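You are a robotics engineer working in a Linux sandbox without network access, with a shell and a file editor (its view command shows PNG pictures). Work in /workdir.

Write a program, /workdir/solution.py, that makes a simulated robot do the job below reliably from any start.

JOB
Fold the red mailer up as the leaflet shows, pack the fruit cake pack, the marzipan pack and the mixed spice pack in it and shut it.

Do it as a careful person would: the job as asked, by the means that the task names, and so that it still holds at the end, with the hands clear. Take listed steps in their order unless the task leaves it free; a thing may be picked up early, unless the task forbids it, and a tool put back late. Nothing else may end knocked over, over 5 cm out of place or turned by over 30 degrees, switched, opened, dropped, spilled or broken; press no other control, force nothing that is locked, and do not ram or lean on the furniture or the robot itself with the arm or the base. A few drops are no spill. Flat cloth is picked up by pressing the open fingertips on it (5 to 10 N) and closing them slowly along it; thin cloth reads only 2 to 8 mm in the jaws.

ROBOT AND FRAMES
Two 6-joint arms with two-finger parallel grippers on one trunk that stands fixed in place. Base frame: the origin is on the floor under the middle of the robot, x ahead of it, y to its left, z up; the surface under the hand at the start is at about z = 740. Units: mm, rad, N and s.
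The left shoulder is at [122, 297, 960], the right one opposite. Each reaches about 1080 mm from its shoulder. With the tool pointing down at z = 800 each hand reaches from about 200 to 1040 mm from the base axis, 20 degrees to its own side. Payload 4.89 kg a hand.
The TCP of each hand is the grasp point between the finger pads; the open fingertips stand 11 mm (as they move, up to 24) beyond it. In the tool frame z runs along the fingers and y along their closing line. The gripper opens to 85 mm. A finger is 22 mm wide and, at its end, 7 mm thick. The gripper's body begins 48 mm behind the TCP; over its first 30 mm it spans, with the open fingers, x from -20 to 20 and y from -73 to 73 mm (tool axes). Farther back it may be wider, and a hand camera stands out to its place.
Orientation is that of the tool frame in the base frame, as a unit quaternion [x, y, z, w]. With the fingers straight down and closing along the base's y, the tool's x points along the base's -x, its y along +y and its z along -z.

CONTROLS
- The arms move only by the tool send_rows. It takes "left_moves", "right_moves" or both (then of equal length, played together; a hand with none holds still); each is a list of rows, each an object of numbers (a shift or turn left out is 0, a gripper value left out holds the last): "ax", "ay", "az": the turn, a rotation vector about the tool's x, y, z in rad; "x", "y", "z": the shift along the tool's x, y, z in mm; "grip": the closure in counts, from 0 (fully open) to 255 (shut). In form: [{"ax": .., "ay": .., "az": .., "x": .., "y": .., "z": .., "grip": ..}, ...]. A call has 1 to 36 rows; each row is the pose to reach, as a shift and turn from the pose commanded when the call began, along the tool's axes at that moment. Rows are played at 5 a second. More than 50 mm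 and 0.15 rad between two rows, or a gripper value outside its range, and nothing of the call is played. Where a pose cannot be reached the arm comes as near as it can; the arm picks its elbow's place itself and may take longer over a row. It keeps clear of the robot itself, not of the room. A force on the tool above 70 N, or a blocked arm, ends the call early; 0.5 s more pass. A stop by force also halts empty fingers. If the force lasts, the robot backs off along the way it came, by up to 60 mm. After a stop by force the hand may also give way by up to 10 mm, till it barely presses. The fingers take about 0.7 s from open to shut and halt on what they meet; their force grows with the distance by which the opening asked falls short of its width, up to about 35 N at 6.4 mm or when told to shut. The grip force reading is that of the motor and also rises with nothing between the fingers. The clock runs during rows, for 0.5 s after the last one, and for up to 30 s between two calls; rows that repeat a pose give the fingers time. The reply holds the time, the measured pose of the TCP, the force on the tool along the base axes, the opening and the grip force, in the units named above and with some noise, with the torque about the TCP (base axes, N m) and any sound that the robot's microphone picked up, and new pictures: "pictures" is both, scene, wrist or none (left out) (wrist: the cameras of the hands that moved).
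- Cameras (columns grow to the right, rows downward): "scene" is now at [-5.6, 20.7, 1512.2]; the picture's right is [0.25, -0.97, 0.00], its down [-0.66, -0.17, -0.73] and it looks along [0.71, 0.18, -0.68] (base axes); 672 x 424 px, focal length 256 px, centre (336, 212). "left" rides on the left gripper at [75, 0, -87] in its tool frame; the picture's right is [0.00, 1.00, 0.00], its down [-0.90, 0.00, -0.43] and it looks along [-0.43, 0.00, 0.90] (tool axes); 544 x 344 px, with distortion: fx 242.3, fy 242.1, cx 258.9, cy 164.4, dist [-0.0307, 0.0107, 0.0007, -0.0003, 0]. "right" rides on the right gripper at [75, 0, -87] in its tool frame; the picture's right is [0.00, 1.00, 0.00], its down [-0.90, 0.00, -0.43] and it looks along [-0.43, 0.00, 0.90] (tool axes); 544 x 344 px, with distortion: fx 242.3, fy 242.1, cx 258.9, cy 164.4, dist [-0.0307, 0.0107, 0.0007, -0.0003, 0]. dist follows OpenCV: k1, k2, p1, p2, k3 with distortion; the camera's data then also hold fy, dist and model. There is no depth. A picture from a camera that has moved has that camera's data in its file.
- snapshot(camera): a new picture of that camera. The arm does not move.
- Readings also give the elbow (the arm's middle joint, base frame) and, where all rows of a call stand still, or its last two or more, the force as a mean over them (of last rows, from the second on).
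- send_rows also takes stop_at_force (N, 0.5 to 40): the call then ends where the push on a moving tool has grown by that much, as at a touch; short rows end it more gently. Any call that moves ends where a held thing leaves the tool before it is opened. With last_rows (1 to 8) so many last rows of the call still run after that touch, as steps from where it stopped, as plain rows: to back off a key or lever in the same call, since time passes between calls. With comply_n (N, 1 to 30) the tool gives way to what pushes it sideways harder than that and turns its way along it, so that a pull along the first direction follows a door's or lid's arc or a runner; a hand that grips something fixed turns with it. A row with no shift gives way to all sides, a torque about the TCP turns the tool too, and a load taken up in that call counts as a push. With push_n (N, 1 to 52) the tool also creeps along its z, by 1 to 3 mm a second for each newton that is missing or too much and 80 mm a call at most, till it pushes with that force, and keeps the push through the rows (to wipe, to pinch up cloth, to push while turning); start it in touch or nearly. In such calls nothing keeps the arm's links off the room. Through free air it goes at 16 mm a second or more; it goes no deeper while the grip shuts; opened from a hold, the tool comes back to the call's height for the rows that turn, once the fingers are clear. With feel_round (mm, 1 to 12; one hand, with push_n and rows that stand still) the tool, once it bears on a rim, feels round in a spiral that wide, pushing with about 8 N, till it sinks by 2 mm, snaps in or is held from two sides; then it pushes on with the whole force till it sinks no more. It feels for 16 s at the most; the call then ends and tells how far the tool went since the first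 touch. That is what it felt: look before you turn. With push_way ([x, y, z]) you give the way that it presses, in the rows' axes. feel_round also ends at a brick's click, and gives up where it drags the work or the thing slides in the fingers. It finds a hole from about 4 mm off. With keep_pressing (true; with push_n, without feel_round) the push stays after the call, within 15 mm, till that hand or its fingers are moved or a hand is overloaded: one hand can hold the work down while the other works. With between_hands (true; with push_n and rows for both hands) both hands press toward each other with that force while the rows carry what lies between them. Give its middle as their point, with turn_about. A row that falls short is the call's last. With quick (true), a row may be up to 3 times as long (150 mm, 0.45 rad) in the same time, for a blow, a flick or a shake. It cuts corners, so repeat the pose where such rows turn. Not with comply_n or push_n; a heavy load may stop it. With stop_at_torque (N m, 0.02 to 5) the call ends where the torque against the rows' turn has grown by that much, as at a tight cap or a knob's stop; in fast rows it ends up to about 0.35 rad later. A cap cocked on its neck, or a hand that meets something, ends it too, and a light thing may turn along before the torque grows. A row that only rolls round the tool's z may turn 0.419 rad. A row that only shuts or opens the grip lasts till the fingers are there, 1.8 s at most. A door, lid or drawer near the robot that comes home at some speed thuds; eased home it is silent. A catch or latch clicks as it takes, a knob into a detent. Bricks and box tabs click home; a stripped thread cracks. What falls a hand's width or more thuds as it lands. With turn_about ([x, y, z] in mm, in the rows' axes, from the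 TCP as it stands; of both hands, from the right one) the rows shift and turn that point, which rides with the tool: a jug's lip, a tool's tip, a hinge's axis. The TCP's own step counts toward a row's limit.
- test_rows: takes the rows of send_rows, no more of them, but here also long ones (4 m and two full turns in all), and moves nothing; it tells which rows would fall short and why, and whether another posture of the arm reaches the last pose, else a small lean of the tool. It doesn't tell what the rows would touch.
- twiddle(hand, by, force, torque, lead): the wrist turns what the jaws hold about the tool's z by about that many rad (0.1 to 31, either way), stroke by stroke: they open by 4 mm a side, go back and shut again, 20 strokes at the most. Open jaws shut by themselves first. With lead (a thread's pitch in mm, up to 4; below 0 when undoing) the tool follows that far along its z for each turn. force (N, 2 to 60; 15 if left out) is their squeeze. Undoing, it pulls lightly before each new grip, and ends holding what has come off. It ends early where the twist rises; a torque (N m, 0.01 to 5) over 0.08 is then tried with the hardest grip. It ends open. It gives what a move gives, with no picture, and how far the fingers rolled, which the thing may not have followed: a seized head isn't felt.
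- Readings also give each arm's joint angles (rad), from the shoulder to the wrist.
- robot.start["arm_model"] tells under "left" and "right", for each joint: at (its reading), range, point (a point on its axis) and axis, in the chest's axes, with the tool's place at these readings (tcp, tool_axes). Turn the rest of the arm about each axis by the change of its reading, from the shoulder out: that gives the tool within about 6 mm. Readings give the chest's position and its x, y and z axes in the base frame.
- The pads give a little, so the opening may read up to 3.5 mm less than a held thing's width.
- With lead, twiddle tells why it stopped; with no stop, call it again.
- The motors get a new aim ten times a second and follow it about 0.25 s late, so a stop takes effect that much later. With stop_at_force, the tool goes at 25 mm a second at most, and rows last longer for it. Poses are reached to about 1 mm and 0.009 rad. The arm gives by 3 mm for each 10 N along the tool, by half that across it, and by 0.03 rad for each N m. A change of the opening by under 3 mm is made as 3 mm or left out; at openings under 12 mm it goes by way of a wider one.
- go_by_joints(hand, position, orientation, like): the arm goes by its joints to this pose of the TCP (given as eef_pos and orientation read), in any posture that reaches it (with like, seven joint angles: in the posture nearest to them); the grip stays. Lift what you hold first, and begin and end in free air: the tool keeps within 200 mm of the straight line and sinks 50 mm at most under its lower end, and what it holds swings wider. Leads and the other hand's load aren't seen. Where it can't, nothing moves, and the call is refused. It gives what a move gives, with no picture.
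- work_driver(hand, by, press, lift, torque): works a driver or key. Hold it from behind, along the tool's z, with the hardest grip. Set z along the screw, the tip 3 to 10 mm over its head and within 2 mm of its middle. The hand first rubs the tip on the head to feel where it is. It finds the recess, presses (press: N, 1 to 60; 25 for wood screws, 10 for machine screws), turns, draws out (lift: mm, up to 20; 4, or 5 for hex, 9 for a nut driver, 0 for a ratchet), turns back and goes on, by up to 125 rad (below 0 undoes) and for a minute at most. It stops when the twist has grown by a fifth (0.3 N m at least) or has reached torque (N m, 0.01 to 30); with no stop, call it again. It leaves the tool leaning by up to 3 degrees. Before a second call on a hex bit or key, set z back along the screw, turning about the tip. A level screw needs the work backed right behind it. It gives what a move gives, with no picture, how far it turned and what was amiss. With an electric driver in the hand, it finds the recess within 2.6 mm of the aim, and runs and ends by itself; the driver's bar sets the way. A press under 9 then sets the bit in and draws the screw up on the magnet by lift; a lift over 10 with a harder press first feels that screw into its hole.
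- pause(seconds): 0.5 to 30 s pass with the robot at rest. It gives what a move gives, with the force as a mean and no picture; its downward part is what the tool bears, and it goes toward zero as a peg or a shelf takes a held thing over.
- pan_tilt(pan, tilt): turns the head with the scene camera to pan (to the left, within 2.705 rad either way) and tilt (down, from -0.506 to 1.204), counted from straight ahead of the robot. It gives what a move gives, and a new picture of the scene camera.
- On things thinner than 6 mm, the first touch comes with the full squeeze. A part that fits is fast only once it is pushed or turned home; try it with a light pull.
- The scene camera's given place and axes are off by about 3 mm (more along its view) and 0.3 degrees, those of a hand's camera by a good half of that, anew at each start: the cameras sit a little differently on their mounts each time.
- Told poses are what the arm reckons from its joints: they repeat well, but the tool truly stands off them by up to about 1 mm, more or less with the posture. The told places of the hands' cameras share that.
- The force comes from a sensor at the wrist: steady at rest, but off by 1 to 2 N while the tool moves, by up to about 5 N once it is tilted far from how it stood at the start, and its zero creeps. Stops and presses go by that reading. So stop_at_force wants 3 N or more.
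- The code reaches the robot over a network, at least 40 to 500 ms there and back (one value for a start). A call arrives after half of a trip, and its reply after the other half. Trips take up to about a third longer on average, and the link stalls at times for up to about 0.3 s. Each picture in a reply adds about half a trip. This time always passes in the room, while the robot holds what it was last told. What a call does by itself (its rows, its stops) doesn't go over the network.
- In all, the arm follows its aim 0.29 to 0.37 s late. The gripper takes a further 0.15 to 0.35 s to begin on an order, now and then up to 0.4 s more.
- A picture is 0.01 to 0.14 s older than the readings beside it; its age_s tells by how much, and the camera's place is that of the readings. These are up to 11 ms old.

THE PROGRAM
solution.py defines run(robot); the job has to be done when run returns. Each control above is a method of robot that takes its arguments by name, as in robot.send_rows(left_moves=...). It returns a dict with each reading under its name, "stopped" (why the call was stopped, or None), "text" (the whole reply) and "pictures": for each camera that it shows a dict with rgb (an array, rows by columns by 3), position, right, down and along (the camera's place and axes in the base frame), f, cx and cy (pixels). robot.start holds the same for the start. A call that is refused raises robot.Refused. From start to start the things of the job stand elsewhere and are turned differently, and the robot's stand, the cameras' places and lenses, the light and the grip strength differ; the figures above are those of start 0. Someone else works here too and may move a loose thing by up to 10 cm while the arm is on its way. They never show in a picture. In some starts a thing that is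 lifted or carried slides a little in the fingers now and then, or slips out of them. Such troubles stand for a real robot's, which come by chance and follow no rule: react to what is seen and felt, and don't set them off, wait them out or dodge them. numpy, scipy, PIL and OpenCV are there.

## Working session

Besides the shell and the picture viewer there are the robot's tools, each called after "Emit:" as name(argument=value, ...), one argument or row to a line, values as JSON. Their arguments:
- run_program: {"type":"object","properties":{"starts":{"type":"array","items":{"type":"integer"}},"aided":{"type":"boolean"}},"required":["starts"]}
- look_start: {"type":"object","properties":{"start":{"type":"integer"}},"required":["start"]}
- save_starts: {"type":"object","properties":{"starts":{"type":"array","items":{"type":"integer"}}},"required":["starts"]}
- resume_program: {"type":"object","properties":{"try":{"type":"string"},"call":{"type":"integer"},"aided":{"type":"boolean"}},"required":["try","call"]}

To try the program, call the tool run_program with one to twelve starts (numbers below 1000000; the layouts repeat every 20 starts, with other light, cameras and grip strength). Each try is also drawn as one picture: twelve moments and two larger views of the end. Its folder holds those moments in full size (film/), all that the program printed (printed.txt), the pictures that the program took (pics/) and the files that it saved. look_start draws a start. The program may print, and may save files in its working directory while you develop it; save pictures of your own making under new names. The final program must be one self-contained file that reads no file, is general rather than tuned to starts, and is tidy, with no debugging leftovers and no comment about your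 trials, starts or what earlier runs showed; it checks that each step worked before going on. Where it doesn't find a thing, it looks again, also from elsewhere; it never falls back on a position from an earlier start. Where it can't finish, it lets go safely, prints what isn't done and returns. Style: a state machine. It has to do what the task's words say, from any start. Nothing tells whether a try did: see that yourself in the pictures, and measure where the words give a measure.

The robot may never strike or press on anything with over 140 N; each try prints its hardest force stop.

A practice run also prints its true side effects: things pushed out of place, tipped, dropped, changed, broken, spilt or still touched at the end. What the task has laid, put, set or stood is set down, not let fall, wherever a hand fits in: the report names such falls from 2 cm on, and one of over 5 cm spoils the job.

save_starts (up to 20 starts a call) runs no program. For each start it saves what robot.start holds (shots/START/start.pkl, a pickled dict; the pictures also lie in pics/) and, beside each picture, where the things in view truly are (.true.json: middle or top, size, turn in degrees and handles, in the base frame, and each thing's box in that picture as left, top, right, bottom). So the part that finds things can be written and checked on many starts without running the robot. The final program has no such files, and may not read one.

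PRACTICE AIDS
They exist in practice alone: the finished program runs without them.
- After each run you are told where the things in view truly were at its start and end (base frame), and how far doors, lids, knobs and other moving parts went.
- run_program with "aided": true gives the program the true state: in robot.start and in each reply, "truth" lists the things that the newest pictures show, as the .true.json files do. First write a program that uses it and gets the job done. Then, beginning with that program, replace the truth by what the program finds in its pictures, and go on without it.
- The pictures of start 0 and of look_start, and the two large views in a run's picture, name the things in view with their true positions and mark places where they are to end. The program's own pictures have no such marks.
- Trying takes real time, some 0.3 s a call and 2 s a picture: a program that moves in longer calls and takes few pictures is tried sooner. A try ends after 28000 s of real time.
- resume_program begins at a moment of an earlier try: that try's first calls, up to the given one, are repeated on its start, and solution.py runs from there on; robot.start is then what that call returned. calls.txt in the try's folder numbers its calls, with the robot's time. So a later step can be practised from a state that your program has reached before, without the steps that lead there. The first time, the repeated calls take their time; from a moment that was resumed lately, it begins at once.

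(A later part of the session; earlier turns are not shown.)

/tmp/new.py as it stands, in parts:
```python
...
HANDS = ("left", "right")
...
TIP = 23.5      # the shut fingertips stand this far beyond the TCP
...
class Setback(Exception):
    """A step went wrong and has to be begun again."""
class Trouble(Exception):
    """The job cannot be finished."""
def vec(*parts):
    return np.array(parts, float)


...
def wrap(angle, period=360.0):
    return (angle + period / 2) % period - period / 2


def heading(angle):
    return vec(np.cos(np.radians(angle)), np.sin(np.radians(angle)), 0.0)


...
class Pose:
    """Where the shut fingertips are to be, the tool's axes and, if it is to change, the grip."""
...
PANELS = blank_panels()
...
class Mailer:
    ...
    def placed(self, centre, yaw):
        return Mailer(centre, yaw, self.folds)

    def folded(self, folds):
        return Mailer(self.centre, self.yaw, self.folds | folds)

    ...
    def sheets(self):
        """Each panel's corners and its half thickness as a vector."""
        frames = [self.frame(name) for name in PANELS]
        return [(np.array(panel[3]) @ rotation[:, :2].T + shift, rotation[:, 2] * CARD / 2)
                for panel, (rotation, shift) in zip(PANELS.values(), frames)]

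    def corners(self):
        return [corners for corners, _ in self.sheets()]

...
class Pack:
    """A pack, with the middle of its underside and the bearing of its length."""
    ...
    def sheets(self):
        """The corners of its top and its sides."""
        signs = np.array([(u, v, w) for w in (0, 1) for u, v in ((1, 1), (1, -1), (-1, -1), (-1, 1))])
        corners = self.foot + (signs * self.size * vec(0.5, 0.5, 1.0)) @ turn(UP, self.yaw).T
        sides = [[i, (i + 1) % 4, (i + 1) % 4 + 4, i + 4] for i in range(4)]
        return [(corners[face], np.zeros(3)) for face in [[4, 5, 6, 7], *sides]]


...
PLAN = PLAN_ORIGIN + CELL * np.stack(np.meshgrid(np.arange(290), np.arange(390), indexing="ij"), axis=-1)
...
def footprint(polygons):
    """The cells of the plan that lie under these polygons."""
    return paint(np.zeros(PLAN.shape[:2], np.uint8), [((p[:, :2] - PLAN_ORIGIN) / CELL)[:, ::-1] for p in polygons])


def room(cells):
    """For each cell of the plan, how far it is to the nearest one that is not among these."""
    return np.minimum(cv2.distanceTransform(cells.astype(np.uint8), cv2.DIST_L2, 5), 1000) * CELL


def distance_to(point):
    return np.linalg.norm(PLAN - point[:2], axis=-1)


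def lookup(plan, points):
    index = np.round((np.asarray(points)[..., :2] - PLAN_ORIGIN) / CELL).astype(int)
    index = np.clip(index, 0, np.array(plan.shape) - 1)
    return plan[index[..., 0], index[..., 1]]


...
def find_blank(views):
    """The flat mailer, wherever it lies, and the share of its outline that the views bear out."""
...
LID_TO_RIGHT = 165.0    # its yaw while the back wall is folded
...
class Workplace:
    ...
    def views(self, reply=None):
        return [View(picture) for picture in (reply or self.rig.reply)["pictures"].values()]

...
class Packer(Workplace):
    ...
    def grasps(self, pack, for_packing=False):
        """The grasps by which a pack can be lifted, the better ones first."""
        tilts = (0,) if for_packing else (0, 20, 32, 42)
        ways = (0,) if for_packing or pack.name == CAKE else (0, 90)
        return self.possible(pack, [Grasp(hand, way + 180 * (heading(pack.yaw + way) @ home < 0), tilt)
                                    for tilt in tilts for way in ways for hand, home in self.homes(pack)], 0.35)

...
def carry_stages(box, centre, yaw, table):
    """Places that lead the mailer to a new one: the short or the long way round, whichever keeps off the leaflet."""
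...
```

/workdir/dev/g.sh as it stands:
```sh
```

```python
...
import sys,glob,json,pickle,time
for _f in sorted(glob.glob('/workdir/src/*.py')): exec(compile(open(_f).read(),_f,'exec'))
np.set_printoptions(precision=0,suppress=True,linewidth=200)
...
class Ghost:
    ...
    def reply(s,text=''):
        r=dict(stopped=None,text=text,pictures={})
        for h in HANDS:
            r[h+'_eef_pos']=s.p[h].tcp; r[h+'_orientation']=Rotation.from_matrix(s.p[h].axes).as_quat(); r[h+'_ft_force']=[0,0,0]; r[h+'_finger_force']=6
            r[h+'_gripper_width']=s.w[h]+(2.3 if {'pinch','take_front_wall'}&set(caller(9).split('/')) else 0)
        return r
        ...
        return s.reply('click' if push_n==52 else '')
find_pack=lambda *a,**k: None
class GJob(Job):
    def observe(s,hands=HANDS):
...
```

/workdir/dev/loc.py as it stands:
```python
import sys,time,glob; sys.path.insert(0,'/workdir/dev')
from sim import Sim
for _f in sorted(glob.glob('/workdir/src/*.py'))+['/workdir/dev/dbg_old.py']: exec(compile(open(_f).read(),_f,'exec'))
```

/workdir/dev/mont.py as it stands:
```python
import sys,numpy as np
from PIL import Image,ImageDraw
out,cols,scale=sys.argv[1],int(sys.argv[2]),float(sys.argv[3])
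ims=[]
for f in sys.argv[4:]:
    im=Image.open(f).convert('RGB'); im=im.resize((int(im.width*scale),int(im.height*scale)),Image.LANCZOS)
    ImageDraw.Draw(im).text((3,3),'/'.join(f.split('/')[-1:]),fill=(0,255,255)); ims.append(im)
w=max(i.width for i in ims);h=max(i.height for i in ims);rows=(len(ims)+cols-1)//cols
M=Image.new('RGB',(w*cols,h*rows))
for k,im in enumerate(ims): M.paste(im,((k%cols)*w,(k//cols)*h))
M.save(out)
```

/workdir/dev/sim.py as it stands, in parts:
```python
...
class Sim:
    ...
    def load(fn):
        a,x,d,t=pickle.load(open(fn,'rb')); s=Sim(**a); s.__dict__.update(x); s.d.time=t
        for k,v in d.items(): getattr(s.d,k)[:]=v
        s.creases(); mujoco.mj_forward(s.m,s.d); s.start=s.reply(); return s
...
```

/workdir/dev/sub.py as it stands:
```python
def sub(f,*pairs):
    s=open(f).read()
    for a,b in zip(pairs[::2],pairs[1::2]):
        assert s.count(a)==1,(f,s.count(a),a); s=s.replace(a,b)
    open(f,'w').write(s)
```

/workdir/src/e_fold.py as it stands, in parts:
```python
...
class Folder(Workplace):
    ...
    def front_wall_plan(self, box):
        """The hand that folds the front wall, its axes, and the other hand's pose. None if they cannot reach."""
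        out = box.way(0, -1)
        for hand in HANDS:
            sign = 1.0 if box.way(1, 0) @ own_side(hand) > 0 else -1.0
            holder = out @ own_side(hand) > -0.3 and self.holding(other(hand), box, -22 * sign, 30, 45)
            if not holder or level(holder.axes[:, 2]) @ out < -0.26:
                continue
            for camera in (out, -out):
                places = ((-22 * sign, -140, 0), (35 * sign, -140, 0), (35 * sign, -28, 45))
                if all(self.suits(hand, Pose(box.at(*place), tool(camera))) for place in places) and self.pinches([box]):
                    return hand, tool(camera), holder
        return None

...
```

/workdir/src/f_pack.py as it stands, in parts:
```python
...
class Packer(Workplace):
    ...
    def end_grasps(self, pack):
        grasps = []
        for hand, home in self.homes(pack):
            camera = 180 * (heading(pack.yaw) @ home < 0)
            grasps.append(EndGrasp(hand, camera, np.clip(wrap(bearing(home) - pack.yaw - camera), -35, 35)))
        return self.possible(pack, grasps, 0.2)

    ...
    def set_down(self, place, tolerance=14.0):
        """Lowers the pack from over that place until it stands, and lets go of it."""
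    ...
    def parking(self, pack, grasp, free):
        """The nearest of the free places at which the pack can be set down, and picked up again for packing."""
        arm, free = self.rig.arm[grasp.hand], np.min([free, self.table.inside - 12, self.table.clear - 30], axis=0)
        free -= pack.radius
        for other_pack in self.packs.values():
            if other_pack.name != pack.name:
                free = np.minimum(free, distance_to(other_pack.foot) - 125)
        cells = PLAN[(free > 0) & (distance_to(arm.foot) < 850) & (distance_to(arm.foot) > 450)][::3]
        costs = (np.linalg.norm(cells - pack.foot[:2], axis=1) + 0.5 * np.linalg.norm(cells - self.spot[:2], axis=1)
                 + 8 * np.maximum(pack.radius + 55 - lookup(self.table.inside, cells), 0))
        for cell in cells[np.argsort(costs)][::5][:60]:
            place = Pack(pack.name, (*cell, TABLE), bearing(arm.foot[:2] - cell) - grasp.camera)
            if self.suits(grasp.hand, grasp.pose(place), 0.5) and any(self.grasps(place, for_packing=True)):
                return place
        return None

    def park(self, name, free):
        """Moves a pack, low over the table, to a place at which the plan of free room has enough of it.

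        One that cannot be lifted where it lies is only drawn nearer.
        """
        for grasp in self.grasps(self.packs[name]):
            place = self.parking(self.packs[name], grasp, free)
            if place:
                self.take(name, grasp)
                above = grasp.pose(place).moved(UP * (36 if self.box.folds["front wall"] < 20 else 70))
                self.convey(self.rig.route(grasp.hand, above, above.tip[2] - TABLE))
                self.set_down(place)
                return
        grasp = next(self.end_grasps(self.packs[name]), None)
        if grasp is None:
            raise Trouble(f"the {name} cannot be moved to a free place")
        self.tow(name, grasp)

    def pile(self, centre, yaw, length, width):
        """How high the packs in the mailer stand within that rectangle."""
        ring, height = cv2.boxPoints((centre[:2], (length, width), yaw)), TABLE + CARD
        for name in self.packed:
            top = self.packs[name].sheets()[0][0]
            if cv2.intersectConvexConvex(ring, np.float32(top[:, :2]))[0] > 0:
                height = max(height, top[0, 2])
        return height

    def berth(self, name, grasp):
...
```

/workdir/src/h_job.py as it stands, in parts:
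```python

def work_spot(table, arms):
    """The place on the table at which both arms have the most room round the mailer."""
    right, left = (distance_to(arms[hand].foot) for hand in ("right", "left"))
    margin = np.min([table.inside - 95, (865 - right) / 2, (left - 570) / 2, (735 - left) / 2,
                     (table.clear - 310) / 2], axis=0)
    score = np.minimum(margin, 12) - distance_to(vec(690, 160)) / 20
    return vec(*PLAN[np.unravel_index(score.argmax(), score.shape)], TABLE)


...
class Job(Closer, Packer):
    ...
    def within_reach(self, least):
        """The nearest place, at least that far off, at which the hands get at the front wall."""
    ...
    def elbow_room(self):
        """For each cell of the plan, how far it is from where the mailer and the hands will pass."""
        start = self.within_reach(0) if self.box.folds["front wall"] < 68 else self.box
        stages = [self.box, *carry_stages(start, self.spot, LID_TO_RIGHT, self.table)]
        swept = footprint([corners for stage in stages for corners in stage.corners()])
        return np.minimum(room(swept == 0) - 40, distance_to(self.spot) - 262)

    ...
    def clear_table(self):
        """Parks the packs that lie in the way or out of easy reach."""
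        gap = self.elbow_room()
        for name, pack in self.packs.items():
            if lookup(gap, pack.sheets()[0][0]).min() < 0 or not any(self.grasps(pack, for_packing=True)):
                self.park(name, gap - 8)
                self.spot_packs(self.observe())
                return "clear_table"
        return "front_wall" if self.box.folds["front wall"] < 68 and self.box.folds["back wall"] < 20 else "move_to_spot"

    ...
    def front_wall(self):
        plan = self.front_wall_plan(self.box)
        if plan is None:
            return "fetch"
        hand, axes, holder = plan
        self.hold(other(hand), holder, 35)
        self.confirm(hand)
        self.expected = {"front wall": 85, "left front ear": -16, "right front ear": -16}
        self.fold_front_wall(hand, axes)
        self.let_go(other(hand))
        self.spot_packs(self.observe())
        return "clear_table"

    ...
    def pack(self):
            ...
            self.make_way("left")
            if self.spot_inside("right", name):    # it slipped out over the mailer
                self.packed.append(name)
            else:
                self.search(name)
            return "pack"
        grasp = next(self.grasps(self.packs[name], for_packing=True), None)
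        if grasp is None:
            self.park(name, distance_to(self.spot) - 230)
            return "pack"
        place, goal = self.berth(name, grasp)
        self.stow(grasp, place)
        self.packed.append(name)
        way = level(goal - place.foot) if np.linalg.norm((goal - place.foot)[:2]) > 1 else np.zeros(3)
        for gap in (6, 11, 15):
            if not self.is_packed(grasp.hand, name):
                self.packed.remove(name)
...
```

```bash
cd /workdir; cat dev/look.py; cat dev/v15.py; python3 dev/ghost.py 133
```

```text
exec(open('/workdir/dev/loc.py').read()); import json,os
np.set_printoptions(precision=1,suppress=True,linewidth=200)
def picture(fn):
    d=json.load(open(fn[:-4]+'.json')); d['rgb']=cv2.imread(fn)[...,::-1].copy(); return d
def draw(pic,view,things,crop=None,scale=1.5):
    im=cv2.resize(pic['rgb'][...,::-1],None,fx=scale,fy=scale,interpolation=cv2.INTER_CUBIC)
    for t,col in things:
        sh=t.sheets(); px=view.faces(sh)
        for p in np.split(px,np.cumsum([len(c) for c,_ in sh])[:-1]): cv2.polylines(im,[np.round(((np.clip(p,-3000,3000)+.5)*scale-.5)*16).astype('i4')],True,col,1,cv2.LINE_AA,4)
    if crop:
        c=(view.project(things[0][0].at(0,10,50))*scale).astype(int); im=cv2.copyMakeBorder(im,*[800]*4,0); c=np.clip(c,-400,1400)+800
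        im=im[c[1]-crop[1]//2:c[1]+crop[1]//2,c[0]-crop[0]//2:c[0]+crop[0]//2]
    return im
def sheet(ims,fn,cols=3):
    H=max(i.shape[0] for i in ims); W=max(i.shape[1] for i in ims); ims=[cv2.copyMakeBorder(i,0,H-i.shape[0],0,W-i.shape[1],0) for i in ims]; ims+=[ims[0]*0]*(-len(ims)%cols)
    cv2.imwrite(fn,np.vstack([np.hstack(ims[i:i+cols]) for i in range(0,len(ims),cols)]))
"""How often has a moved pack no grasp?"""
src=open('/workdir/dev/ghost.py').read().rsplit('for k in sys.argv',1)[0]; exec(src)
def setup(k):
    g=Ghost(k); j=GJob(g); j.log=[]; j.stages=[]; j.T={}
    for kk,c in[(kk,c) for kk in(k%20,k%20+1000,k) for c in('scene','left','right')]:
        for t in json.load(open(f'/workdir/shots/{kk}/pics/000_{c}.true.json'))['things']: j.T[t['name']]=t
    V=j.views(g.start); j.table=tb=Table(V); j.box=find_blank(V)[0]; j.spot=work_spot(tb,j.rig.arm)
    n=vec(1,-1)/2**.5 if k%20 in(0,7,8,11,13,14,15,18) else vec(1,0); m=vec(-n[1],n[0])
    P=PLAN[tb.inside>0]; g.wall=(n,(P@n).max()); L=PLAN[tb.clear==0]; d=(L@n).min(); F=L[L@n<d+35]@m
    g.leaf=np.array([[*(n*(d+.45*z)+m*x),740+z] for z in range(0,311,30) for x in np.linspace(F.min(),F.max(),14)])
    for name in PACK_SIZES: j.spot_pack(name,[])
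    return g,j
def moves(j,name,rng,count):
    p0=j.packs[name]; others=room(footprint(j.box.corners()+[p.sheets()[0][0] for p in j.packs.values() if p.name!=name])==0)
    for _ in range(count*6):
        p=Pack(name,p0.foot+heading(rng.uniform(0,360))*rng.uniform(35,100),p0.yaw+rng.uniform(-20,20)); c=p.sheets()[0][0]
        c=np.vstack([c,(c+np.roll(c,1,0))/2])
        if lookup(j.table.inside,c).min()>5 and lookup(others,c).min()>5 and lookup(j.table.clear,c).min()>5:
            yield p; count-=1
            if not count: return
if __name__=='__main__' and len(sys.argv)>1 and sys.argv[1]=='stat':
  for k in map(int,sys.argv[2:]):
    g,j=setup(k); rng=np.random.default_rng(k); out=[]
    for name in PACK_SIZES:
        p0=j.packs[name]; bad=[]; n=0
        for p in list(moves(j,name,rng,24)):
            j.packs[name]=p; n+=1
            if not any(j.grasps(p)):
                keep=dict(j.packs); j.packs={name:p}; why='near' if any(j.grasps(p)) else 'far'; j.packs=keep
                bad.append(f"{why}{min(np.linalg.norm((a.foot-p.foot)[:2]) for a in j.rig.arm.values()):.0f}")
        j.packs[name]=p0
        if bad: out.append(f'{name[:4]} {len(bad)}/{n} {bad}')
    print(k,out,flush=True)
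if len(sys.argv)>1 and sys.argv[1]=='tow':
  for k in map(int,sys.argv[2:]):
    g,j=setup(k); rng=np.random.default_rng(k); out=[]; f=j.rig.arm['left'].foot
    for name in PACK_SIZES:
        keep=dict(j.packs)
        for p in list(moves(j,name,rng,24)):
            j.packs=dict(keep); j.packs[name]=p
            if not any(j.grasps(p)):
                t=[]
                try:
                    for n in range(4):
                        p=j.packs[name]; t.append(f"{np.linalg.norm((f-p.foot)[:2]):.0f}/{abs(wrap(p.yaw-bearing(f-p.foot),180)):.0f}"); done=any(j.grasps(p)); j.park(name,j.elbow_room()-8)
                        if done: break
                    else: t.append('LOOP')
                except (Trouble,Setback) as e: t.append(type(e).__name__.upper())
                out.append('>'.join(t))
        j.packs=keep
    print(k,out,[f'{a} {v:.0f} {c}' for a,(v,c) in g.worst.items() if a.split()[-1] in('UNREACH','WRAP','elbow','wall','leaf') and v<60],flush=True)
The mailer is folded, packed and shut.
133 W [615. 210.] frui:l180/42>[ 690. -150.]e172 marz:l180/0>[ 555. -160.]e74 mixe:l180/0>[355.  25.]e56 turn108 frui:r180/0>[ 690. -170.]e130 turn216 turn-244 L R R | 1021s 340 calls 48 looks cpu 7
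     ['arms 3 lid_flaps/swing_wing/fork', 'right wall 37 lid_flaps/squeeze_wing']
```

```bash
cd /workdir; cat > dev/v16.py <<'E'
"""Ghost run that is fed the real pictures of a try, in order."""
import os
src=open('/workdir/dev/ghost.py').read().rsplit('for k in sys.argv',1)[0].replace("find_pack=lambda *a,**k: None\n",""); exec(src)
def picture(fn):
    d=json.load(open(fn[:-4]+'.json')); d['rgb']=cv2.imread(fn)[...,::-1].copy(); return d
class Fed(Ghost):
    def __init__(s,k,run):
        super().__init__(k); G={}
        for f in sorted(glob.glob(f'/workdir/runs/{run}/pics/*.png')): G.setdefault(int(os.path.basename(f).split('_')[0]),[]).append(f)
        s.G=[G[n] for n in sorted(G)][1:]; s.wall=(vec(1,0),5000); s.leaf=np.array([[5000,0,0.]])
    def send_rows(s,pictures=None,**kw):
        r=super().send_rows(pictures=pictures,**kw)
        if pictures:
            if not s.G: raise SystemExit('out of pictures')
            r['pictures']={f.split('_')[-1][:-4]:picture(f) for f in s.G.pop(0)}
        return r
def plot(j,free,fn,extra=()):
    im=np.zeros(PLAN.shape[:2]+(3,),np.uint8); im[j.table.inside>0]=(90,130,160); im[(j.table.inside>0)&(free>0)]=(120,200,120); im[j.table.clear==0]=(255,255,255)
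    im[footprint(j.box.corners())>0]=(40,40,200)
    for p,c in [*[(p,(0,220,220)) for p in j.packs.values()],*extra]: im[footprint([p.sheets()[0][0]])>0]=c
    im[distance_to(j.spot)<8]=0
    for a in j.rig.arm.values():
        for r in (450,850): im[abs(distance_to(a.foot)-r)<2.5]//=2
    cv2.imwrite(fn,cv2.resize(im[20:240,70:330][::-1,::-1],None,fx=2.5,fy=2.5,interpolation=0))
if __name__=='__main__':
    k,run=int(sys.argv[1]),sys.argv[2]
    class J(Job):
        n=0
        def park(s,name,free):
            s.n+=1; plot(s,free,f'/tmp/park{s.n}.png'); p=s.packs[name]
            print('park',name,p.foot[:2],round(p.yaw),'gap',lookup(free+8,p.sheets()[0][0]).min(),'box',s.box.centre[:2],round(s.box.yaw,1),round(s.box.folds['front wall']),'spot',s.spot[:2],
                  'turn',round(carry_stages(s.box,s.spot,LID_TO_RIGHT,s.table)[-1].yaw-s.box.yaw),[(g.hand,g.camera,g.tilt) for g in s.grasps(p)][:3])
            super().park(name,free); print('   ->',s.packs[name].foot[:2],round(s.packs[name].yaw))
    J(Fed(k,run)).run()
E
python3 dev/v16.py 133 064_start133; python3 dev/mont.py m.png 2 1 /tmp/park1.png /tmp/park2.png /tmp/park3.png /tmp/park4.png
```

```text
park fruit cake pack [1031.  550.] -118 gap 44.96898651123047 box [792. 307.] -158.9 0 spot [615. 210.] turn -36 [('left', np.int64(0), 32), ('left', np.int64(0), 42)]
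   -> [895. 565.] -170
park marzipan pack [561.  99.] 39 gap -179.23527321376577 box [792. 307.] -158.9 0 spot [615. 210.] turn -36 [('left', np.int64(180), 0), ('right', np.int64(180), 0), ('left', np.int64(90), 0)]
   -> [ 570. -165.] -49
park mixed spice pack [696.  12.] -67 gap -76.39288806729414 box [792. 307.] -158.9 0 spot [615. 210.] turn -36 [('left', np.int64(180), 0), ('right', np.int64(0), 0), ('left', np.int64(270), 0)]
   -> [355.  25.] -53
park fruit cake pack [895. 565.] -170 gap -40.0 box [793. 307.] -158.6 85 spot [615. 210.] turn 324 [('left', np.int64(0), 0), ('left', np.int64(0), 20), ('left', np.int64(0), 32)]
   -> [828. 524.] -171
park fruit cake pack [828. 524.] -171 gap -40.0 box [793. 307.] -158.6 85 spot [615. 210.] turn 324 [('left', np.int64(0), 0), ('left', np.int64(0), 20), ('left', np.int64(0), 32)]
   -> [758. 486.] -172
park fruit cake pack [758. 486.] -172 gap -40.0 box [793. 307.] -158.6 85 spot [615. 210.] turn 324 [('left', np.int64(0), 0), ('left', np.int64(0), 20), ('left', np.int64(0), 32)]
   -> [725. 411.] -173
park fruit cake pack [725. 411.] -173 gap -75.3184529740553 box [793. 307.] -158.6 85 spot [615. 210.] turn 324 []
Stopped because the fruit cake pack cannot be moved to a free place. Not done: making room round the mailer, drawing the mailer within reach, folding the front wall, moving the mailer to the work spot, folding the back wall, turning the mailer to the front, folding the ears, raising the outer walls, locking the inner walls, folding the lid's wings and tuck flap, packing, shutting the lid.
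```

View /workdir/m.png

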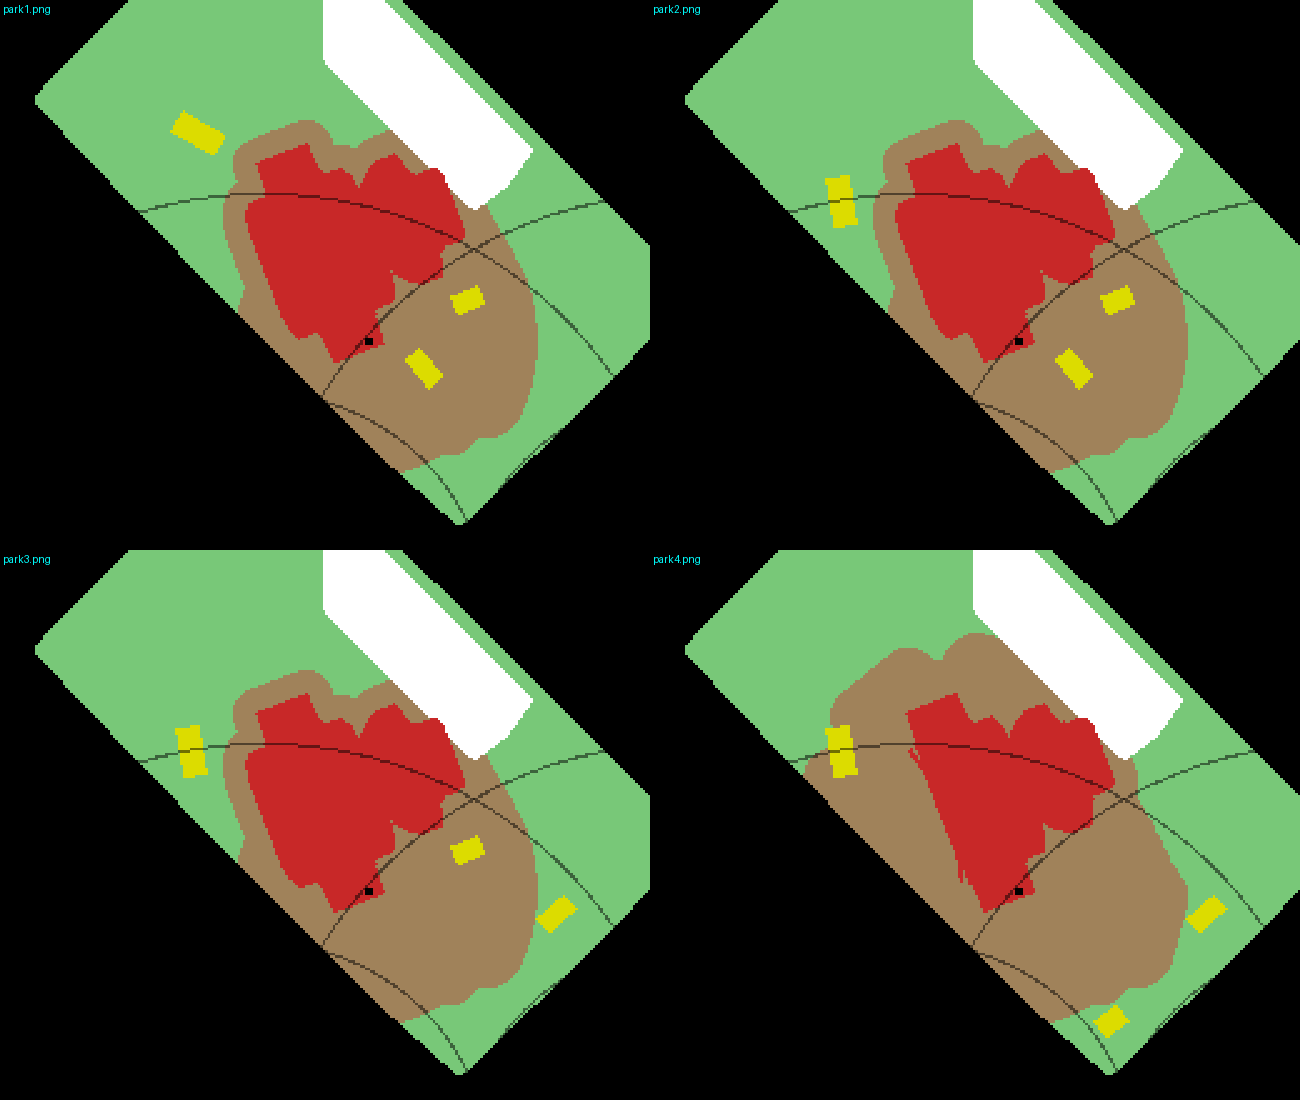

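```bash
cd /workdir; nproc; ls shots | tr '\n' ' '; cat > dev/mc.py <<'E'
"""Monte Carlo of the planning alone: noisy mailer, moved packs, slips. usage: mc.py SRCDIR seed0 nseeds starts..."""
import sys,io,contextlib
_dir=sys.argv[1]
src=open('/workdir/dev/ghost.py').read().rsplit('for k in sys.argv',1)[0].replace('/workdir/src/',_dir+'/'); exec(src)
class Fast(Ghost):
    slip=None
    def reply(s,text=''):
        r=super().reply(text); return r
    def send_rows(s,left_moves=None,right_moves=None,pictures=None,push_n=None,push_way=None,**kw):
        mv={h:r for h,r in(('left',left_moves),('right',right_moves)) if r}; s.calls+=1
        for h in mv:
            r=mv[h][-1]; p0=s.p[h]; R=p0.axes@Rotation.from_rotvec([r['ax'],r['ay'],r['az']]).as_matrix(); s.p[h]=Pose(p0.tcp+p0.axes@[r['x'],r['y'],r['z']]+TIP*R[:,2],R)
            for r in mv[h]:
                if 'grip' in r: s.w[h]=85*(1-r['grip']/255)
        return s.reply('click' if push_n==52 else '')
def rim(p):
    c=p.sheets()[0][0]; return np.vstack([c,(c+np.roll(c,1,0))/2])
class MJob(GJob):
    def jitter(s,mm,deg): s.box=s.box.placed(s.box.centre+np.r_[s.rng.normal(0,mm,2),0],s.box.yaw+s.rng.normal(0,deg))
    def observe(s,hands=HANDS):
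        r=super().observe(hands)
        if len(hands)==2: s.jitter(.7,.3)
        return r
    def drag(s,shift): super().drag(shift*s.rng.uniform(.6,1.2)); s.jitter(4,4)
    def carry(s,st): super().carry(st); s.jitter(3,1.5)
    def free_for(s,p):
        others=room(footprint(s.box.corners()+[q.sheets()[0][0] for q in s.packs.values() if q.name!=p.name])==0); c=rim(p)
        return lookup(s.table.inside,c).min()>5 and lookup(others,c).min()>5 and lookup(s.table.clear,c).min()>5
    def close_look(s,name,grasp):
        s.looks+=1
        if s.looks==s.move_at:
            p0=s.packs[name]
            for _ in range(60):
                p=Pack(name,p0.foot+heading(s.rng.uniform(0,360))*s.rng.uniform(35,100),p0.yaw+s.rng.uniform(-20,20))
                if s.free_for(p):
                    s.packs[name]=p; s.log.append(f'MOVED:{name[:4]}>{p.foot[:2]}'); raise Setback('moved')
        return super().close_look(name,grasp)
    def convey(s,path,**o):
        s.conveys+=1
        if s.conveys==s.slip_at:
            pack,grasp=s.held; pts=[s.rig.aim[grasp.hand].tip]+[p.tip for p in path]; d=np.r_[0,np.cumsum(np.linalg.norm(np.diff(pts,axis=0),axis=1))]
            for _ in range(20):
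                t=s.rng.uniform(0,min(d[-1],260)); at=[np.interp(t,d,np.array(pts)[:,i]) for i in(0,1)]
                p=Pack(pack.name,(*at,740),pack.yaw+s.rng.uniform(-40,40))
                if s.free_for(p) or s.box.folds['back wall']<20 and lookup(s.table.inside,rim(p)).min()>5 and s.rng.random()<.3:
                    s.packs[p.name]=p; s.held=None; s.log.append(f'SLIP:{p.name[:4]}>{p.foot[:2]}'); raise Setback('slip')
        super().convey(path,**o)
    def tow(s,name,grasp): super().tow(name,grasp); s.log.append(f'TOW>{s.packs[name].foot[:2]}')
    def ears(s):
        s.box=s.box.folded({n:90 for n in PANELS if 'wall' in n or 'ear' in n or 'wing' in n}|{'lid':-20,'tuck flap':64}); return 'pack'
    def shut(s): return 'done'
_cache={}
_T,_F=Table,find_blank
def one(k,seed,show=False):
    global Table,find_blank
    g=Fast(k); j=MJob(g); j.log=[]; j.stages=[]; j.T={}; j.rng=r=np.random.default_rng([k,seed]); j.looks=j.conveys=0
    j.move_at=r.choice([0,1,1,1,2,3,4,5]); j.slip_at=r.choice([0,0,0,1,1,2,3,4,5])
    for kk,c in[(kk,c) for kk in(k%20,k%20+1000,k) for c in('scene','left','right')]:
        for t in json.load(open(f'/workdir/shots/{kk}/pics/000_{c}.true.json'))['things']: j.T[t['name']]=t
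    if k not in _cache: V=j.views(g.start); _cache[k]=_T(V),_F(V)
    Table=lambda v:_cache[k][0]; find_blank=lambda v:_cache[k][1]; j.views=lambda reply=None:[]
    out=io.StringIO()
    with contextlib.redirect_stdout(out): j.run()
    last=out.getvalue().strip().split('\n')[-1]; ok=last.startswith('The mailer')
    if show or not ok: print(k,seed,'OK' if ok else last.split('. Not done: ')[0][16:]+' @'+j.state,'|',' '.join(j.log),flush=True)
    return ok,j
if __name__=='__main__':
    s0,n=int(sys.argv[2]),int(sys.argv[3]); R=[]
    for k in map(int,sys.argv[4:]):
        for seed in range(s0,s0+n):
            ok,j=one(k,seed); R.append((ok,sum('>' in x and x[0].islower() for x in j.log)))
    print('ok',sum(r[0] for r in R),'of',len(R),'parks',np.mean([r[1] for r in R]).round(2))
E
rm -rf /tmp/src_064; cp -r src /tmp/src_064; time python3 dev/mc.py /tmp/src_064 0 4 133 13 1
```

```text
2
0 1 10 1000 1001 1002 1003 1004 1005 1006 1007 1008 1009 1010 1011 1012 1013 1014 1015 1016 1017 1018 1019 11 12 13 133 14 15 16 17 18 19 2 2000 2001 2002 2003 2004 2005 2006 2007 2008 2009 2010 2011 2012 2013 2014 2015 2016 2017 2018 2019 3 3000 3001 3002 3003 3004 3005 3006 3007 3008 3009 3010 3011 3012 3013 3014 3015 3016 3017 3018 3019 4 4000 4001 4002 4003 4004 4005 4006 4007 4008 4009 4010 4011 4012 4013 4014 4015 4016 4017 4018 4019 5 6 7 8 9 133 2 the fruit cake pack cannot be moved to a free place @clear_table | SLIP:frui>[1033.  547.] frui:l180/20>[ 690. -150.]e172 marz:l180/0>[ 555. -160.]e74 mixe:l180/0>[355.  25.]e56 MOVED:frui>[ 613. -159.]
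ok 11 of 12 parks 3.17
real	0m52.136s
user	0m50.159s
sys	0m0.201s
```

```bash
cd /workdir; cat > dev/mc.sh <<'E'
# mc.sh SRCDIR seed0 nseeds
cd /workdir; export OMP_NUM_THREADS=1 OPENBLAS_NUM_THREADS=1
A=""; B=""; for b in 0 1000 2000 3000 4000; do for i in 0 1 2 3 4 5 6 7 8 9; do A="$A $((b+2*i))"; B="$B $((b+2*i+1))"; done; done
python3 dev/mc.py $1 $2 $3 $A > /tmp/mcA.txt 2>&1 &
python3 dev/mc.py $1 $2 $3 $B 133 > /tmp/mcB.txt 2>&1; wait; cat /tmp/mcA.txt /tmp/mcB.txt | cut -c1-330
E
time bash dev/mc.sh /tmp/src_064 0 2
```

```text
ok 100 of 100 parks 2.42
ok 102 of 102 parks 2.39
real	6m6.525s
user	10m47.642s
sys	0m1.453s
```

```bash
cd /workdir; cat dev/sub.py; python3 - <<'E'
exec(open('/workdir/dev/sub.py').read())
sub('src/f_pack.py',
'''        cells = PLAN[(free > 0) & (distance_to(arm.foot) < 850) & (distance_to(arm.foot) > 450)][::3]
''',
'''        reach, nearer = distance_to(arm.foot), np.min([distance_to(self.rig.arm[hand].foot) for hand in HANDS], axis=0)
        cells = PLAN[(free > 0) & (reach > 450) & (reach < 850 + 3 * grasp.tilt) & (nearer < 850)][::3]
''',
'''        """Moves a pack, low over the table, to a place at which the plan of free room has enough of it.

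        One that cannot be lifted where it lies is only drawn nearer.
        """
''',
'''        """Moves a pack, low over the table, to where the plan of free room has enough of it. Tells whether it could."""
''',
'''                self.set_down(place)
                return
        grasp = next(self.end_grasps(self.packs[name]), None)
        if grasp is None:
            raise Trouble(f"the {name} cannot be moved to a free place")
        self.tow(name, grasp)
''',
'''                self.set_down(place)
                return True
        return False

    def shift_pack(self, name, free):
        """Parks a pack. If that cannot be done yet, a pack that lies in the way is parked, or this one is drawn nearer."""
        pack = self.packs[name]
        beside = [near.name for near in self.packs.values()
                  if near is not pack and near.name not in self.packed and np.linalg.norm(near.foot - pack.foot) < 115]
        if any(self.park(which, free) for which in (name, *beside)):
            return
        grasp = None if any(self.grasps(pack)) else next(self.end_grasps(pack), None)
        if grasp is None:
            raise Trouble(f"the {name} cannot be moved to a free place")
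        self.tow(name, grasp)
''')
sub('src/h_job.py',
'''        start = self.within_reach(0) if self.box.folds["front wall"] < 68 else self.box
        stages = [self.box, *carry_stages(start, self.spot, LID_TO_RIGHT, self.table)]
''',
'''        stages = [self.box]
        if self.box.folds["front wall"] < 68:
            start = self.within_reach(0)
            stages += [start, start.folded(FRONT_WALL_UP)]
        stages += carry_stages(stages[-1], self.spot, LID_TO_RIGHT, self.table)
''',
'''        self.expected = {"front wall": 85, "left front ear": -16, "right front ear": -16}
''',
'''        self.expected = dict(FRONT_WALL_UP)
''',
'self.park(name, gap - 8)','self.shift_pack(name, gap - 8)',
'self.park(name, distance_to(self.spot) - 230)','self.shift_pack(name, distance_to(self.spot) - 230)',
'''

def work_spot(''','''

FRONT_WALL_UP = {"front wall": 85, "left front ear": -16, "right front ear": -16}


def work_spot(''')
E
sed -i 's/def park(s,name,free)/def shift_pack(s,name,free)/; s/super().park(name,free)/super().shift_pack(name,free)/' dev/v16.py; sed -i 's/j.park(name,j.elbow/j.shift_pack(name,j.elbow/' dev/v15.py
export OMP_NUM_THREADS=1 OPENBLAS_NUM_THREADS=1
(python3 dev/mc.py /tmp/src_064 0 40 133 > /tmp/a.txt & python3 dev/mc.py /workdir/src 0 40 133 > /tmp/b.txt; wait); cut -c1-330 /tmp/a.txt; echo; cut -c1-330 /tmp/b.txt
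```

```text
def sub(f,*pairs):
    s=open(f).read()
    for a,b in zip(pairs[::2],pairs[1::2]):
        assert s.count(a)==1,(f,s.count(a),a); s=s.replace(a,b)
    open(f,'w').write(s)
133 2 the fruit cake pack cannot be moved to a free place @clear_table | SLIP:frui>[1033.  547.] frui:l180/20>[ 690. -150.]e172 marz:l180/0>[ 555. -160.]e74 mixe:l180/0>[355.  25.]e56 MOVED:frui>[ 613. -159.]
133 32 the fruit cake pack cannot be moved to a free place @clear_table | MOVED:frui>[992. 512.] SLIP:frui>[958. 533.] marz:l180/0>[ 570. -165.]e81 mixe:l180/0>[355.  25.]e56 TOW>[890. 514.]
ok 38 of 40 parks 3.85

ok 40 of 40 parks 4.22
```

```bash
cd /workdir; export OMP_NUM_THREADS=1 OPENBLAS_NUM_THREADS=1; python3 dev/v16.py 133 064_start133 2>&1 | head -3; python3 - <<'E'
import sys
sys.argv=['x','/workdir/src']
src=open('/workdir/dev/mc.py').read().split("if __name__")[0]; exec(src)
for seed in (0,1,2,3,32): one(133,seed,True)
E
bash dev/g.sh
```

```text
park fruit cake pack [1031.  550.] -118 gap 44.96898651123047 box [792. 307.] -158.9 0 spot [615. 210.] turn -36 [('left', np.int64(0), 32), ('left', np.int64(0), 42)]
   -> [895. 555.] -171
park marzipan pack [561.  99.] 39 gap -179.23527321376577 box [792. 307.] -158.9 0 spot [615. 210.] turn -36 [('left', np.int64(180), 0), ('right', np.int64(180), 0), ('left', np.int64(90), 0)]
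133 0 OK | frui:l180/42>[890. 550.]e53 MOVED:marz>[611.  46.] frui:l180/0>[ 690. -150.]e172 marz:l180/0>[ 555. -160.]e74 frui:r180/0>[ 700. -170.]e136 SLIP:mixe>[626.  14.] mixe:l180/0>[355.  25.]e56 turn108 turn216 turn-244 L R R
133 1 OK | frui:l180/42>[ 790. -100.]e140 marz:l180/0>[ 555. -160.]e74 SLIP:mixe>[652.  13.] mixe:l180/0>[355.  25.]e56 turn108 frui:r180/20>[ 735. -165.]e140 turn218 turn-245 L R L
133 2 OK | SLIP:frui>[1034.  546.] frui:l180/20>[ 795. -110.]e130 marz:l180/0>[ 555. -160.]e74 mixe:l180/0>[355.  25.]e56 MOVED:frui>[ 718. -119.] frui:r180/0>[ 720. -135.]e175 turn108 turn216 turn-242 L R R
133 3 OK | SLIP:frui>[941. 552.] frui:l180/0>[ 690. -150.]e172 marz:l180/0>[ 555. -160.]e74 MOVED:mixe>[741. -55.] mixe:r180/0>[ 650. -275.]e42 turn107 frui:r180/0>[ 720. -170.]e147 turn215 turn-242 R R R
133 32 OK | MOVED:frui>[992. 512.] SLIP:frui>[956. 531.] marz:l180/0>[ 570. -165.]e81 mixe:l180/0>[355.  25.]e56 frui:l180/20>[ 800. -105.]e130 turn108 frui:r180/20>[ 755. -170.]e123 turn216 turn-241 L R L
0 W [645. 180.] frui:l0/32>[ 750. -155.]e182 marz:l0/0>[ 510. -170.]e98 mixe:l0/0>[375. -60.]e67 drag70 drag52 turn-190 turn15 turn-244 R R R | 1017s 340 calls 48 looks cpu 9
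     ['arms 3 lid_flaps/swing_wing/fork', ]
1 W [695. 130.] marz:l180/0>[675. 570.]e45 mixe:l0/20>[830. 775.]e160 drag70 drag70 drag32 turn-124 turn319 turn-244 L L L | 997s 335 calls 47 looks cpu 10
     ['arms 3 lid_flaps/swing_wing/fork']
2 W [685. 140.] marz:r270/20>[ 875. -190.]e80 mixe:r0/0>[ 725. -225.]e60 drag70 drag32 turn221 turn-244 R R L | 941s 320 calls 45 looks cpu 7
     ['arms 3 lid_flaps/swing_wing/fork']
3 W [680. 145.] marz:r0/0>[ 855. -165.]e75 mixe:l180/0>[800. 565.]e195 drag52 turn235 turn-244 L R L | 928s 315 calls 44 looks cpu 7
     ['arms 4 lid_flaps/swing_wing/fork']
4 W [730. 125.] marz:r0/0>[ 870. -165.]e75 mixe:l180/0>[735. 525.]e70 drag70 drag70 turn59 turn-244 L R L | 957s 324 calls 45 looks cpu 10
     ['arms 3 lid_flaps/swing_wing/fork']
5 W [725. 125.] marz:l0/0>[820. 585.]e150 mixe:l0/0>[700. 530.]e40 turn284 turn-244 L L L | 899s 305 calls 43 looks cpu 5
     ['arms 3 lid_flaps/swing_wing/fork']
6 W [695. 130.] marz:l180/0>[870. 600.]e235 mixe:l0/32>[ 745. -230.]e60 drag70 turn223 turn-244 R L L | 928s 313 calls 44 looks cpu 6
     ['arms 3 lid_flaps/swing_wing/fork']
7 W [650. 170.] marz:l180/0>[385. -20.]e56 mixe:r180/0>[ 725. -175.]e217 turn321 turn-244 R R L | 897s 307 calls 43 looks cpu 5
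     ['arms 3 lid_flaps/swing_wing/fork',  'right leaf 44 ears/fold_ear']
8 W [640. 185.] frui:l180/0>[ 615. -205.]e133 marz:l0/0>[ 490. -165.]e77 mixe:l180/0>[375. -65.]e63 drag70 drag70 drag32 turn135 turn-244 R R R | 1023s 342 calls 48 looks cpu 7
     ['arms 3 lid_flaps/swing_wing/fork']
9 W [690. 135.] marz:l0/0>[680. 550.]e55 mixe:l0/0>[900. 530.]e285 turn-15 turn-244 L L L | 907s 308 calls 43 looks cpu 5
     ['arms 3 lid_flaps/swing_wing/fork']
10 W [690. 135.] marz:l180/0>[870. 660.]e245 mixe:l180/0>[810. 770.]e190 turn262 turn-244 L L L | 908s 307 calls 43 looks cpu 5
     ['arms 3 lid_flaps/swing_wing/fork']
11 W [655. 165.] frui:l0/0>[895. 530.]e21 marz:l180/0>[ 600. -215.]e116 mixe:r180/0>[ 735. -210.]e175 drag70 drag70 drag70 drag70 turn86 turn-244 R R L | 1044s 349 calls 49 looks cpu 10
     ['arms 3 lid_flaps/swing_wing/fork', 'right wall 39 lid_flaps/squeeze_wing']
12 W [690. 135.] marz:r180/0>[ 860. -205.]e76 mixe:r180/0>[ 735. -235.]e50 turn261 turn-244 R R L | 906s 308 calls 43 looks cpu 5
     ['arms 3 lid_flaps/swing_wing/fork']
13 W [620. 200.] frui:l180/42>[900. 550.]e56 marz:l180/0>[ 690. -150.]e179 mixe:l180/0>[ 565. -170.]e77 turn324 turn-244 R R L | 956s 321 calls 45 looks cpu 6
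     ['arms 3 lid_flaps/swing_wing/fork', ]
14 W [655. 170.] frui:l0/0>[385. -50.]e61 marz:l0/0>[ 465. -155.]e80 mixe:l0/0>[ 600. -195.]e158 turn316 turn-244 R R R | 936s 319 calls 45 looks cpu 6
     ['arms 4 lid_flaps/swing_wing/fork', ]
15 W [660. 165.] frui:l180/42>[ 805. -175.]e137 marz:l0/0>[395. -30.]e60 mixe:r0/0>[ 565. -190.]e111 turn270 turn-244 R R R | 933s 317 calls 45 looks cpu 6
     ['arms 3 lid_flaps/swing_wing/fork', ]
16 W [685. 140.] marz:r180/0>[ 790. -210.]e75 mixe:l180/0>[865. 590.]e265 drag70 drag52 turn241 turn-244 L R L | 948s 321 calls 45 looks cpu 9
     ['arms 3 lid_flaps/swing_wing/fork']
17 W [685. 140.] marz:r180/20>[ 855. -125.]e169 mixe:l0/0>[905. 495.]e295 turn14 turn-244 L R L | 911s 309 calls 43 looks cpu 5
     ['arms 3 lid_flaps/swing_wing/fork']
18 W [655. 170.] frui:l180/20>[ 755. -165.]e171 marz:l180/0>[420. -70.]e88 mixe:l0/0>[ 615. -200.]e133 turn308 turn-244 R R R | 941s 319 calls 45 looks cpu 5
     ['arms 3 lid_flaps/swing_wing/fork', ]
19 W [685. 140.] marz:l180/20>[825. 495.]e215 mixe:r0/0>[ 750. -220.]e70 turn236 turn-244 R L L | 895s 305 calls 43 looks cpu 4
     ['arms 3 lid_flaps/swing_wing/fork']
```

```bash
cd /workdir; export OMP_NUM_THREADS=1 OPENBLAS_NUM_THREADS=1; python3 - <<'E'
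import sys
sys.argv=['x','/workdir/src']
src=open('/workdir/dev/mc.py').read().split("if __name__")[0]; exec(src)
def costs(box,centre,yaw,table):
    short = wrap(yaw - box.yaw); share = np.linspace(0.0, 1.0, 13); early, late = np.minimum(2 * share, 1), np.maximum(2 * share - 1, 0); out=[]
    for turning in (short, short - 360 * np.sign(short)):
        for delay, (moves, turns) in enumerate(((share, share), (early, late), (late, early))):
            stages = [box.placed(box.centre + (centre - box.centre) * m, box.yaw + turning * t) for m, t in zip(moves, turns)]
            gaps = np.array([lookup(table.clear, np.vstack(stage.corners())).min() for stage in stages])
            out.append((round(np.maximum(50 - gaps, 0).sum() + abs(turning) / 4 + 5 * delay),round(turning),delay,gaps))
    return out
for k in (133,13,1013,2013,3013,4013,7,14,18):
    g=Fast(k); j=MJob(g); V=j.views(g.start); tb=Table(V); box=find_blank(V)[0].folded(FRONT_WALL_UP); spot=work_spot(tb,j.rig.arm)
    print(k,spot[:2])
    for c in sorted(costs(box,spot,LID_TO_RIGHT,tb),key=lambda c:c[0])[:3]: print('   ',*c)
E
```

```text
133 [615. 210.]
    191 -36 1 [  0.   0.  11.  21.  41.  71.  93.  95. 110. 127. 137. 130. 123.]
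    191 324 2 [  0.   0.  60.  95. 172.  60.  60.  71.  84.  91. 102. 112. 123.]
    194 -36 0 [  0.   0.  11.  18.  36.  56.  63.  76.  95. 118. 119. 119. 123.]
13 [620. 200.]
    165 -36 2 [  0.   7.  18.  32.  47.  60.  67.  75.  91.  95. 105. 112. 123.]
    166 -36 1 [  0.   7.  18.  27.  46.  75.  91.  98. 114. 131. 137. 130. 123.]
    171 -36 0 [  0.   7.  14.  25.  42.  60.  67.  80. 100. 119. 119. 123. 123.]
1013 [620. 205.]
    176 -36 0 [  0.   5.  11.  25.  42.  56.  65.  80. 100. 116. 116. 116. 120.]
    177 -36 1 [  0.   5.  14.  22.  46.  75.  93.  98. 114. 131. 133. 126. 120.]
    186 324 2 [  0.   5.  67. 102. 172.  63.  60.  73.  87.  95.  98. 109. 120.]
2013 [620. 205.]
    174 -36 2 [  0.   7.  14.  28.  46.  56.  67.  74.  88.  98. 102. 112. 123.]
    177 -36 0 [  0.   5.  14.  21.  42.  60.  67.  77.  96. 118. 119. 119. 123.]
    178 -36 1 [  0.   5.  14.  25.  42.  71.  90.  93. 110. 127. 137. 130. 123.]
3013 [615. 210.]
    186 -36 1 [  0.   0.   7.  25.  46.  75.  93.  99. 115. 132. 133. 126. 121.]
    191 -36 0 [  0.   0.   7.  21.  40.  53.  65.  80. 100. 116. 116. 116. 121.]
    191 324 2 [  0.   0.  56.  93. 169.  56.  56.  73.  77.  88.  98. 109. 121.]
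4013 [615. 195.]
    174 -36 1 [  0.   5.  14.  25.  46.  75.  91.  97. 114. 131. 133. 126. 120.]
    177 -36 0 [  0.   5.  14.  21.  42.  60.  65.  80. 100. 116. 116. 119. 120.]
    184 324 2 [  0.   7.  63. 102. 175.  63.  67.  76.  84.  91. 102. 109. 120.]
7 [650. 170.]
    10 -39 0 [ 67.  70.  74.  81.  84.  91.  98. 109. 110. 113. 120. 126. 126.]
    15 -39 1 [ 67.  65.  63.  61.  60.  56.  55.  70.  92. 101. 112. 126. 126.]
    20 -39 2 [ 67.  77.  86. 102. 118. 130. 134. 137. 130. 128. 130. 123. 126.]
14 [655. 170.]
    45 -44 2 [ 35.  42.  49.  63.  81.  95. 109. 112. 112. 112. 120. 123. 130.]
    49 -44 0 [ 35.  39.  42.  46.  53.  60.  67.  78.  95. 102. 111. 124. 130.]
    64 -44 1 [ 35.  39.  42.  42.  46.  49.  49.  58.  80.  95. 101. 123. 130.]
18 [655. 170.]
    55 -52 2 [ 39.  35.  44.  56.  74.  98. 110. 112. 116. 116. 123. 123. 126.]
    59 -52 0 [ 39.  35.  39.  42.  49.  55.  67.  75.  88. 102. 108. 121. 126.]
    69 -52 1 [ 39.  35.  39.  46.  46.  46.  49.  49.  61.  88. 100. 117. 126.]
```

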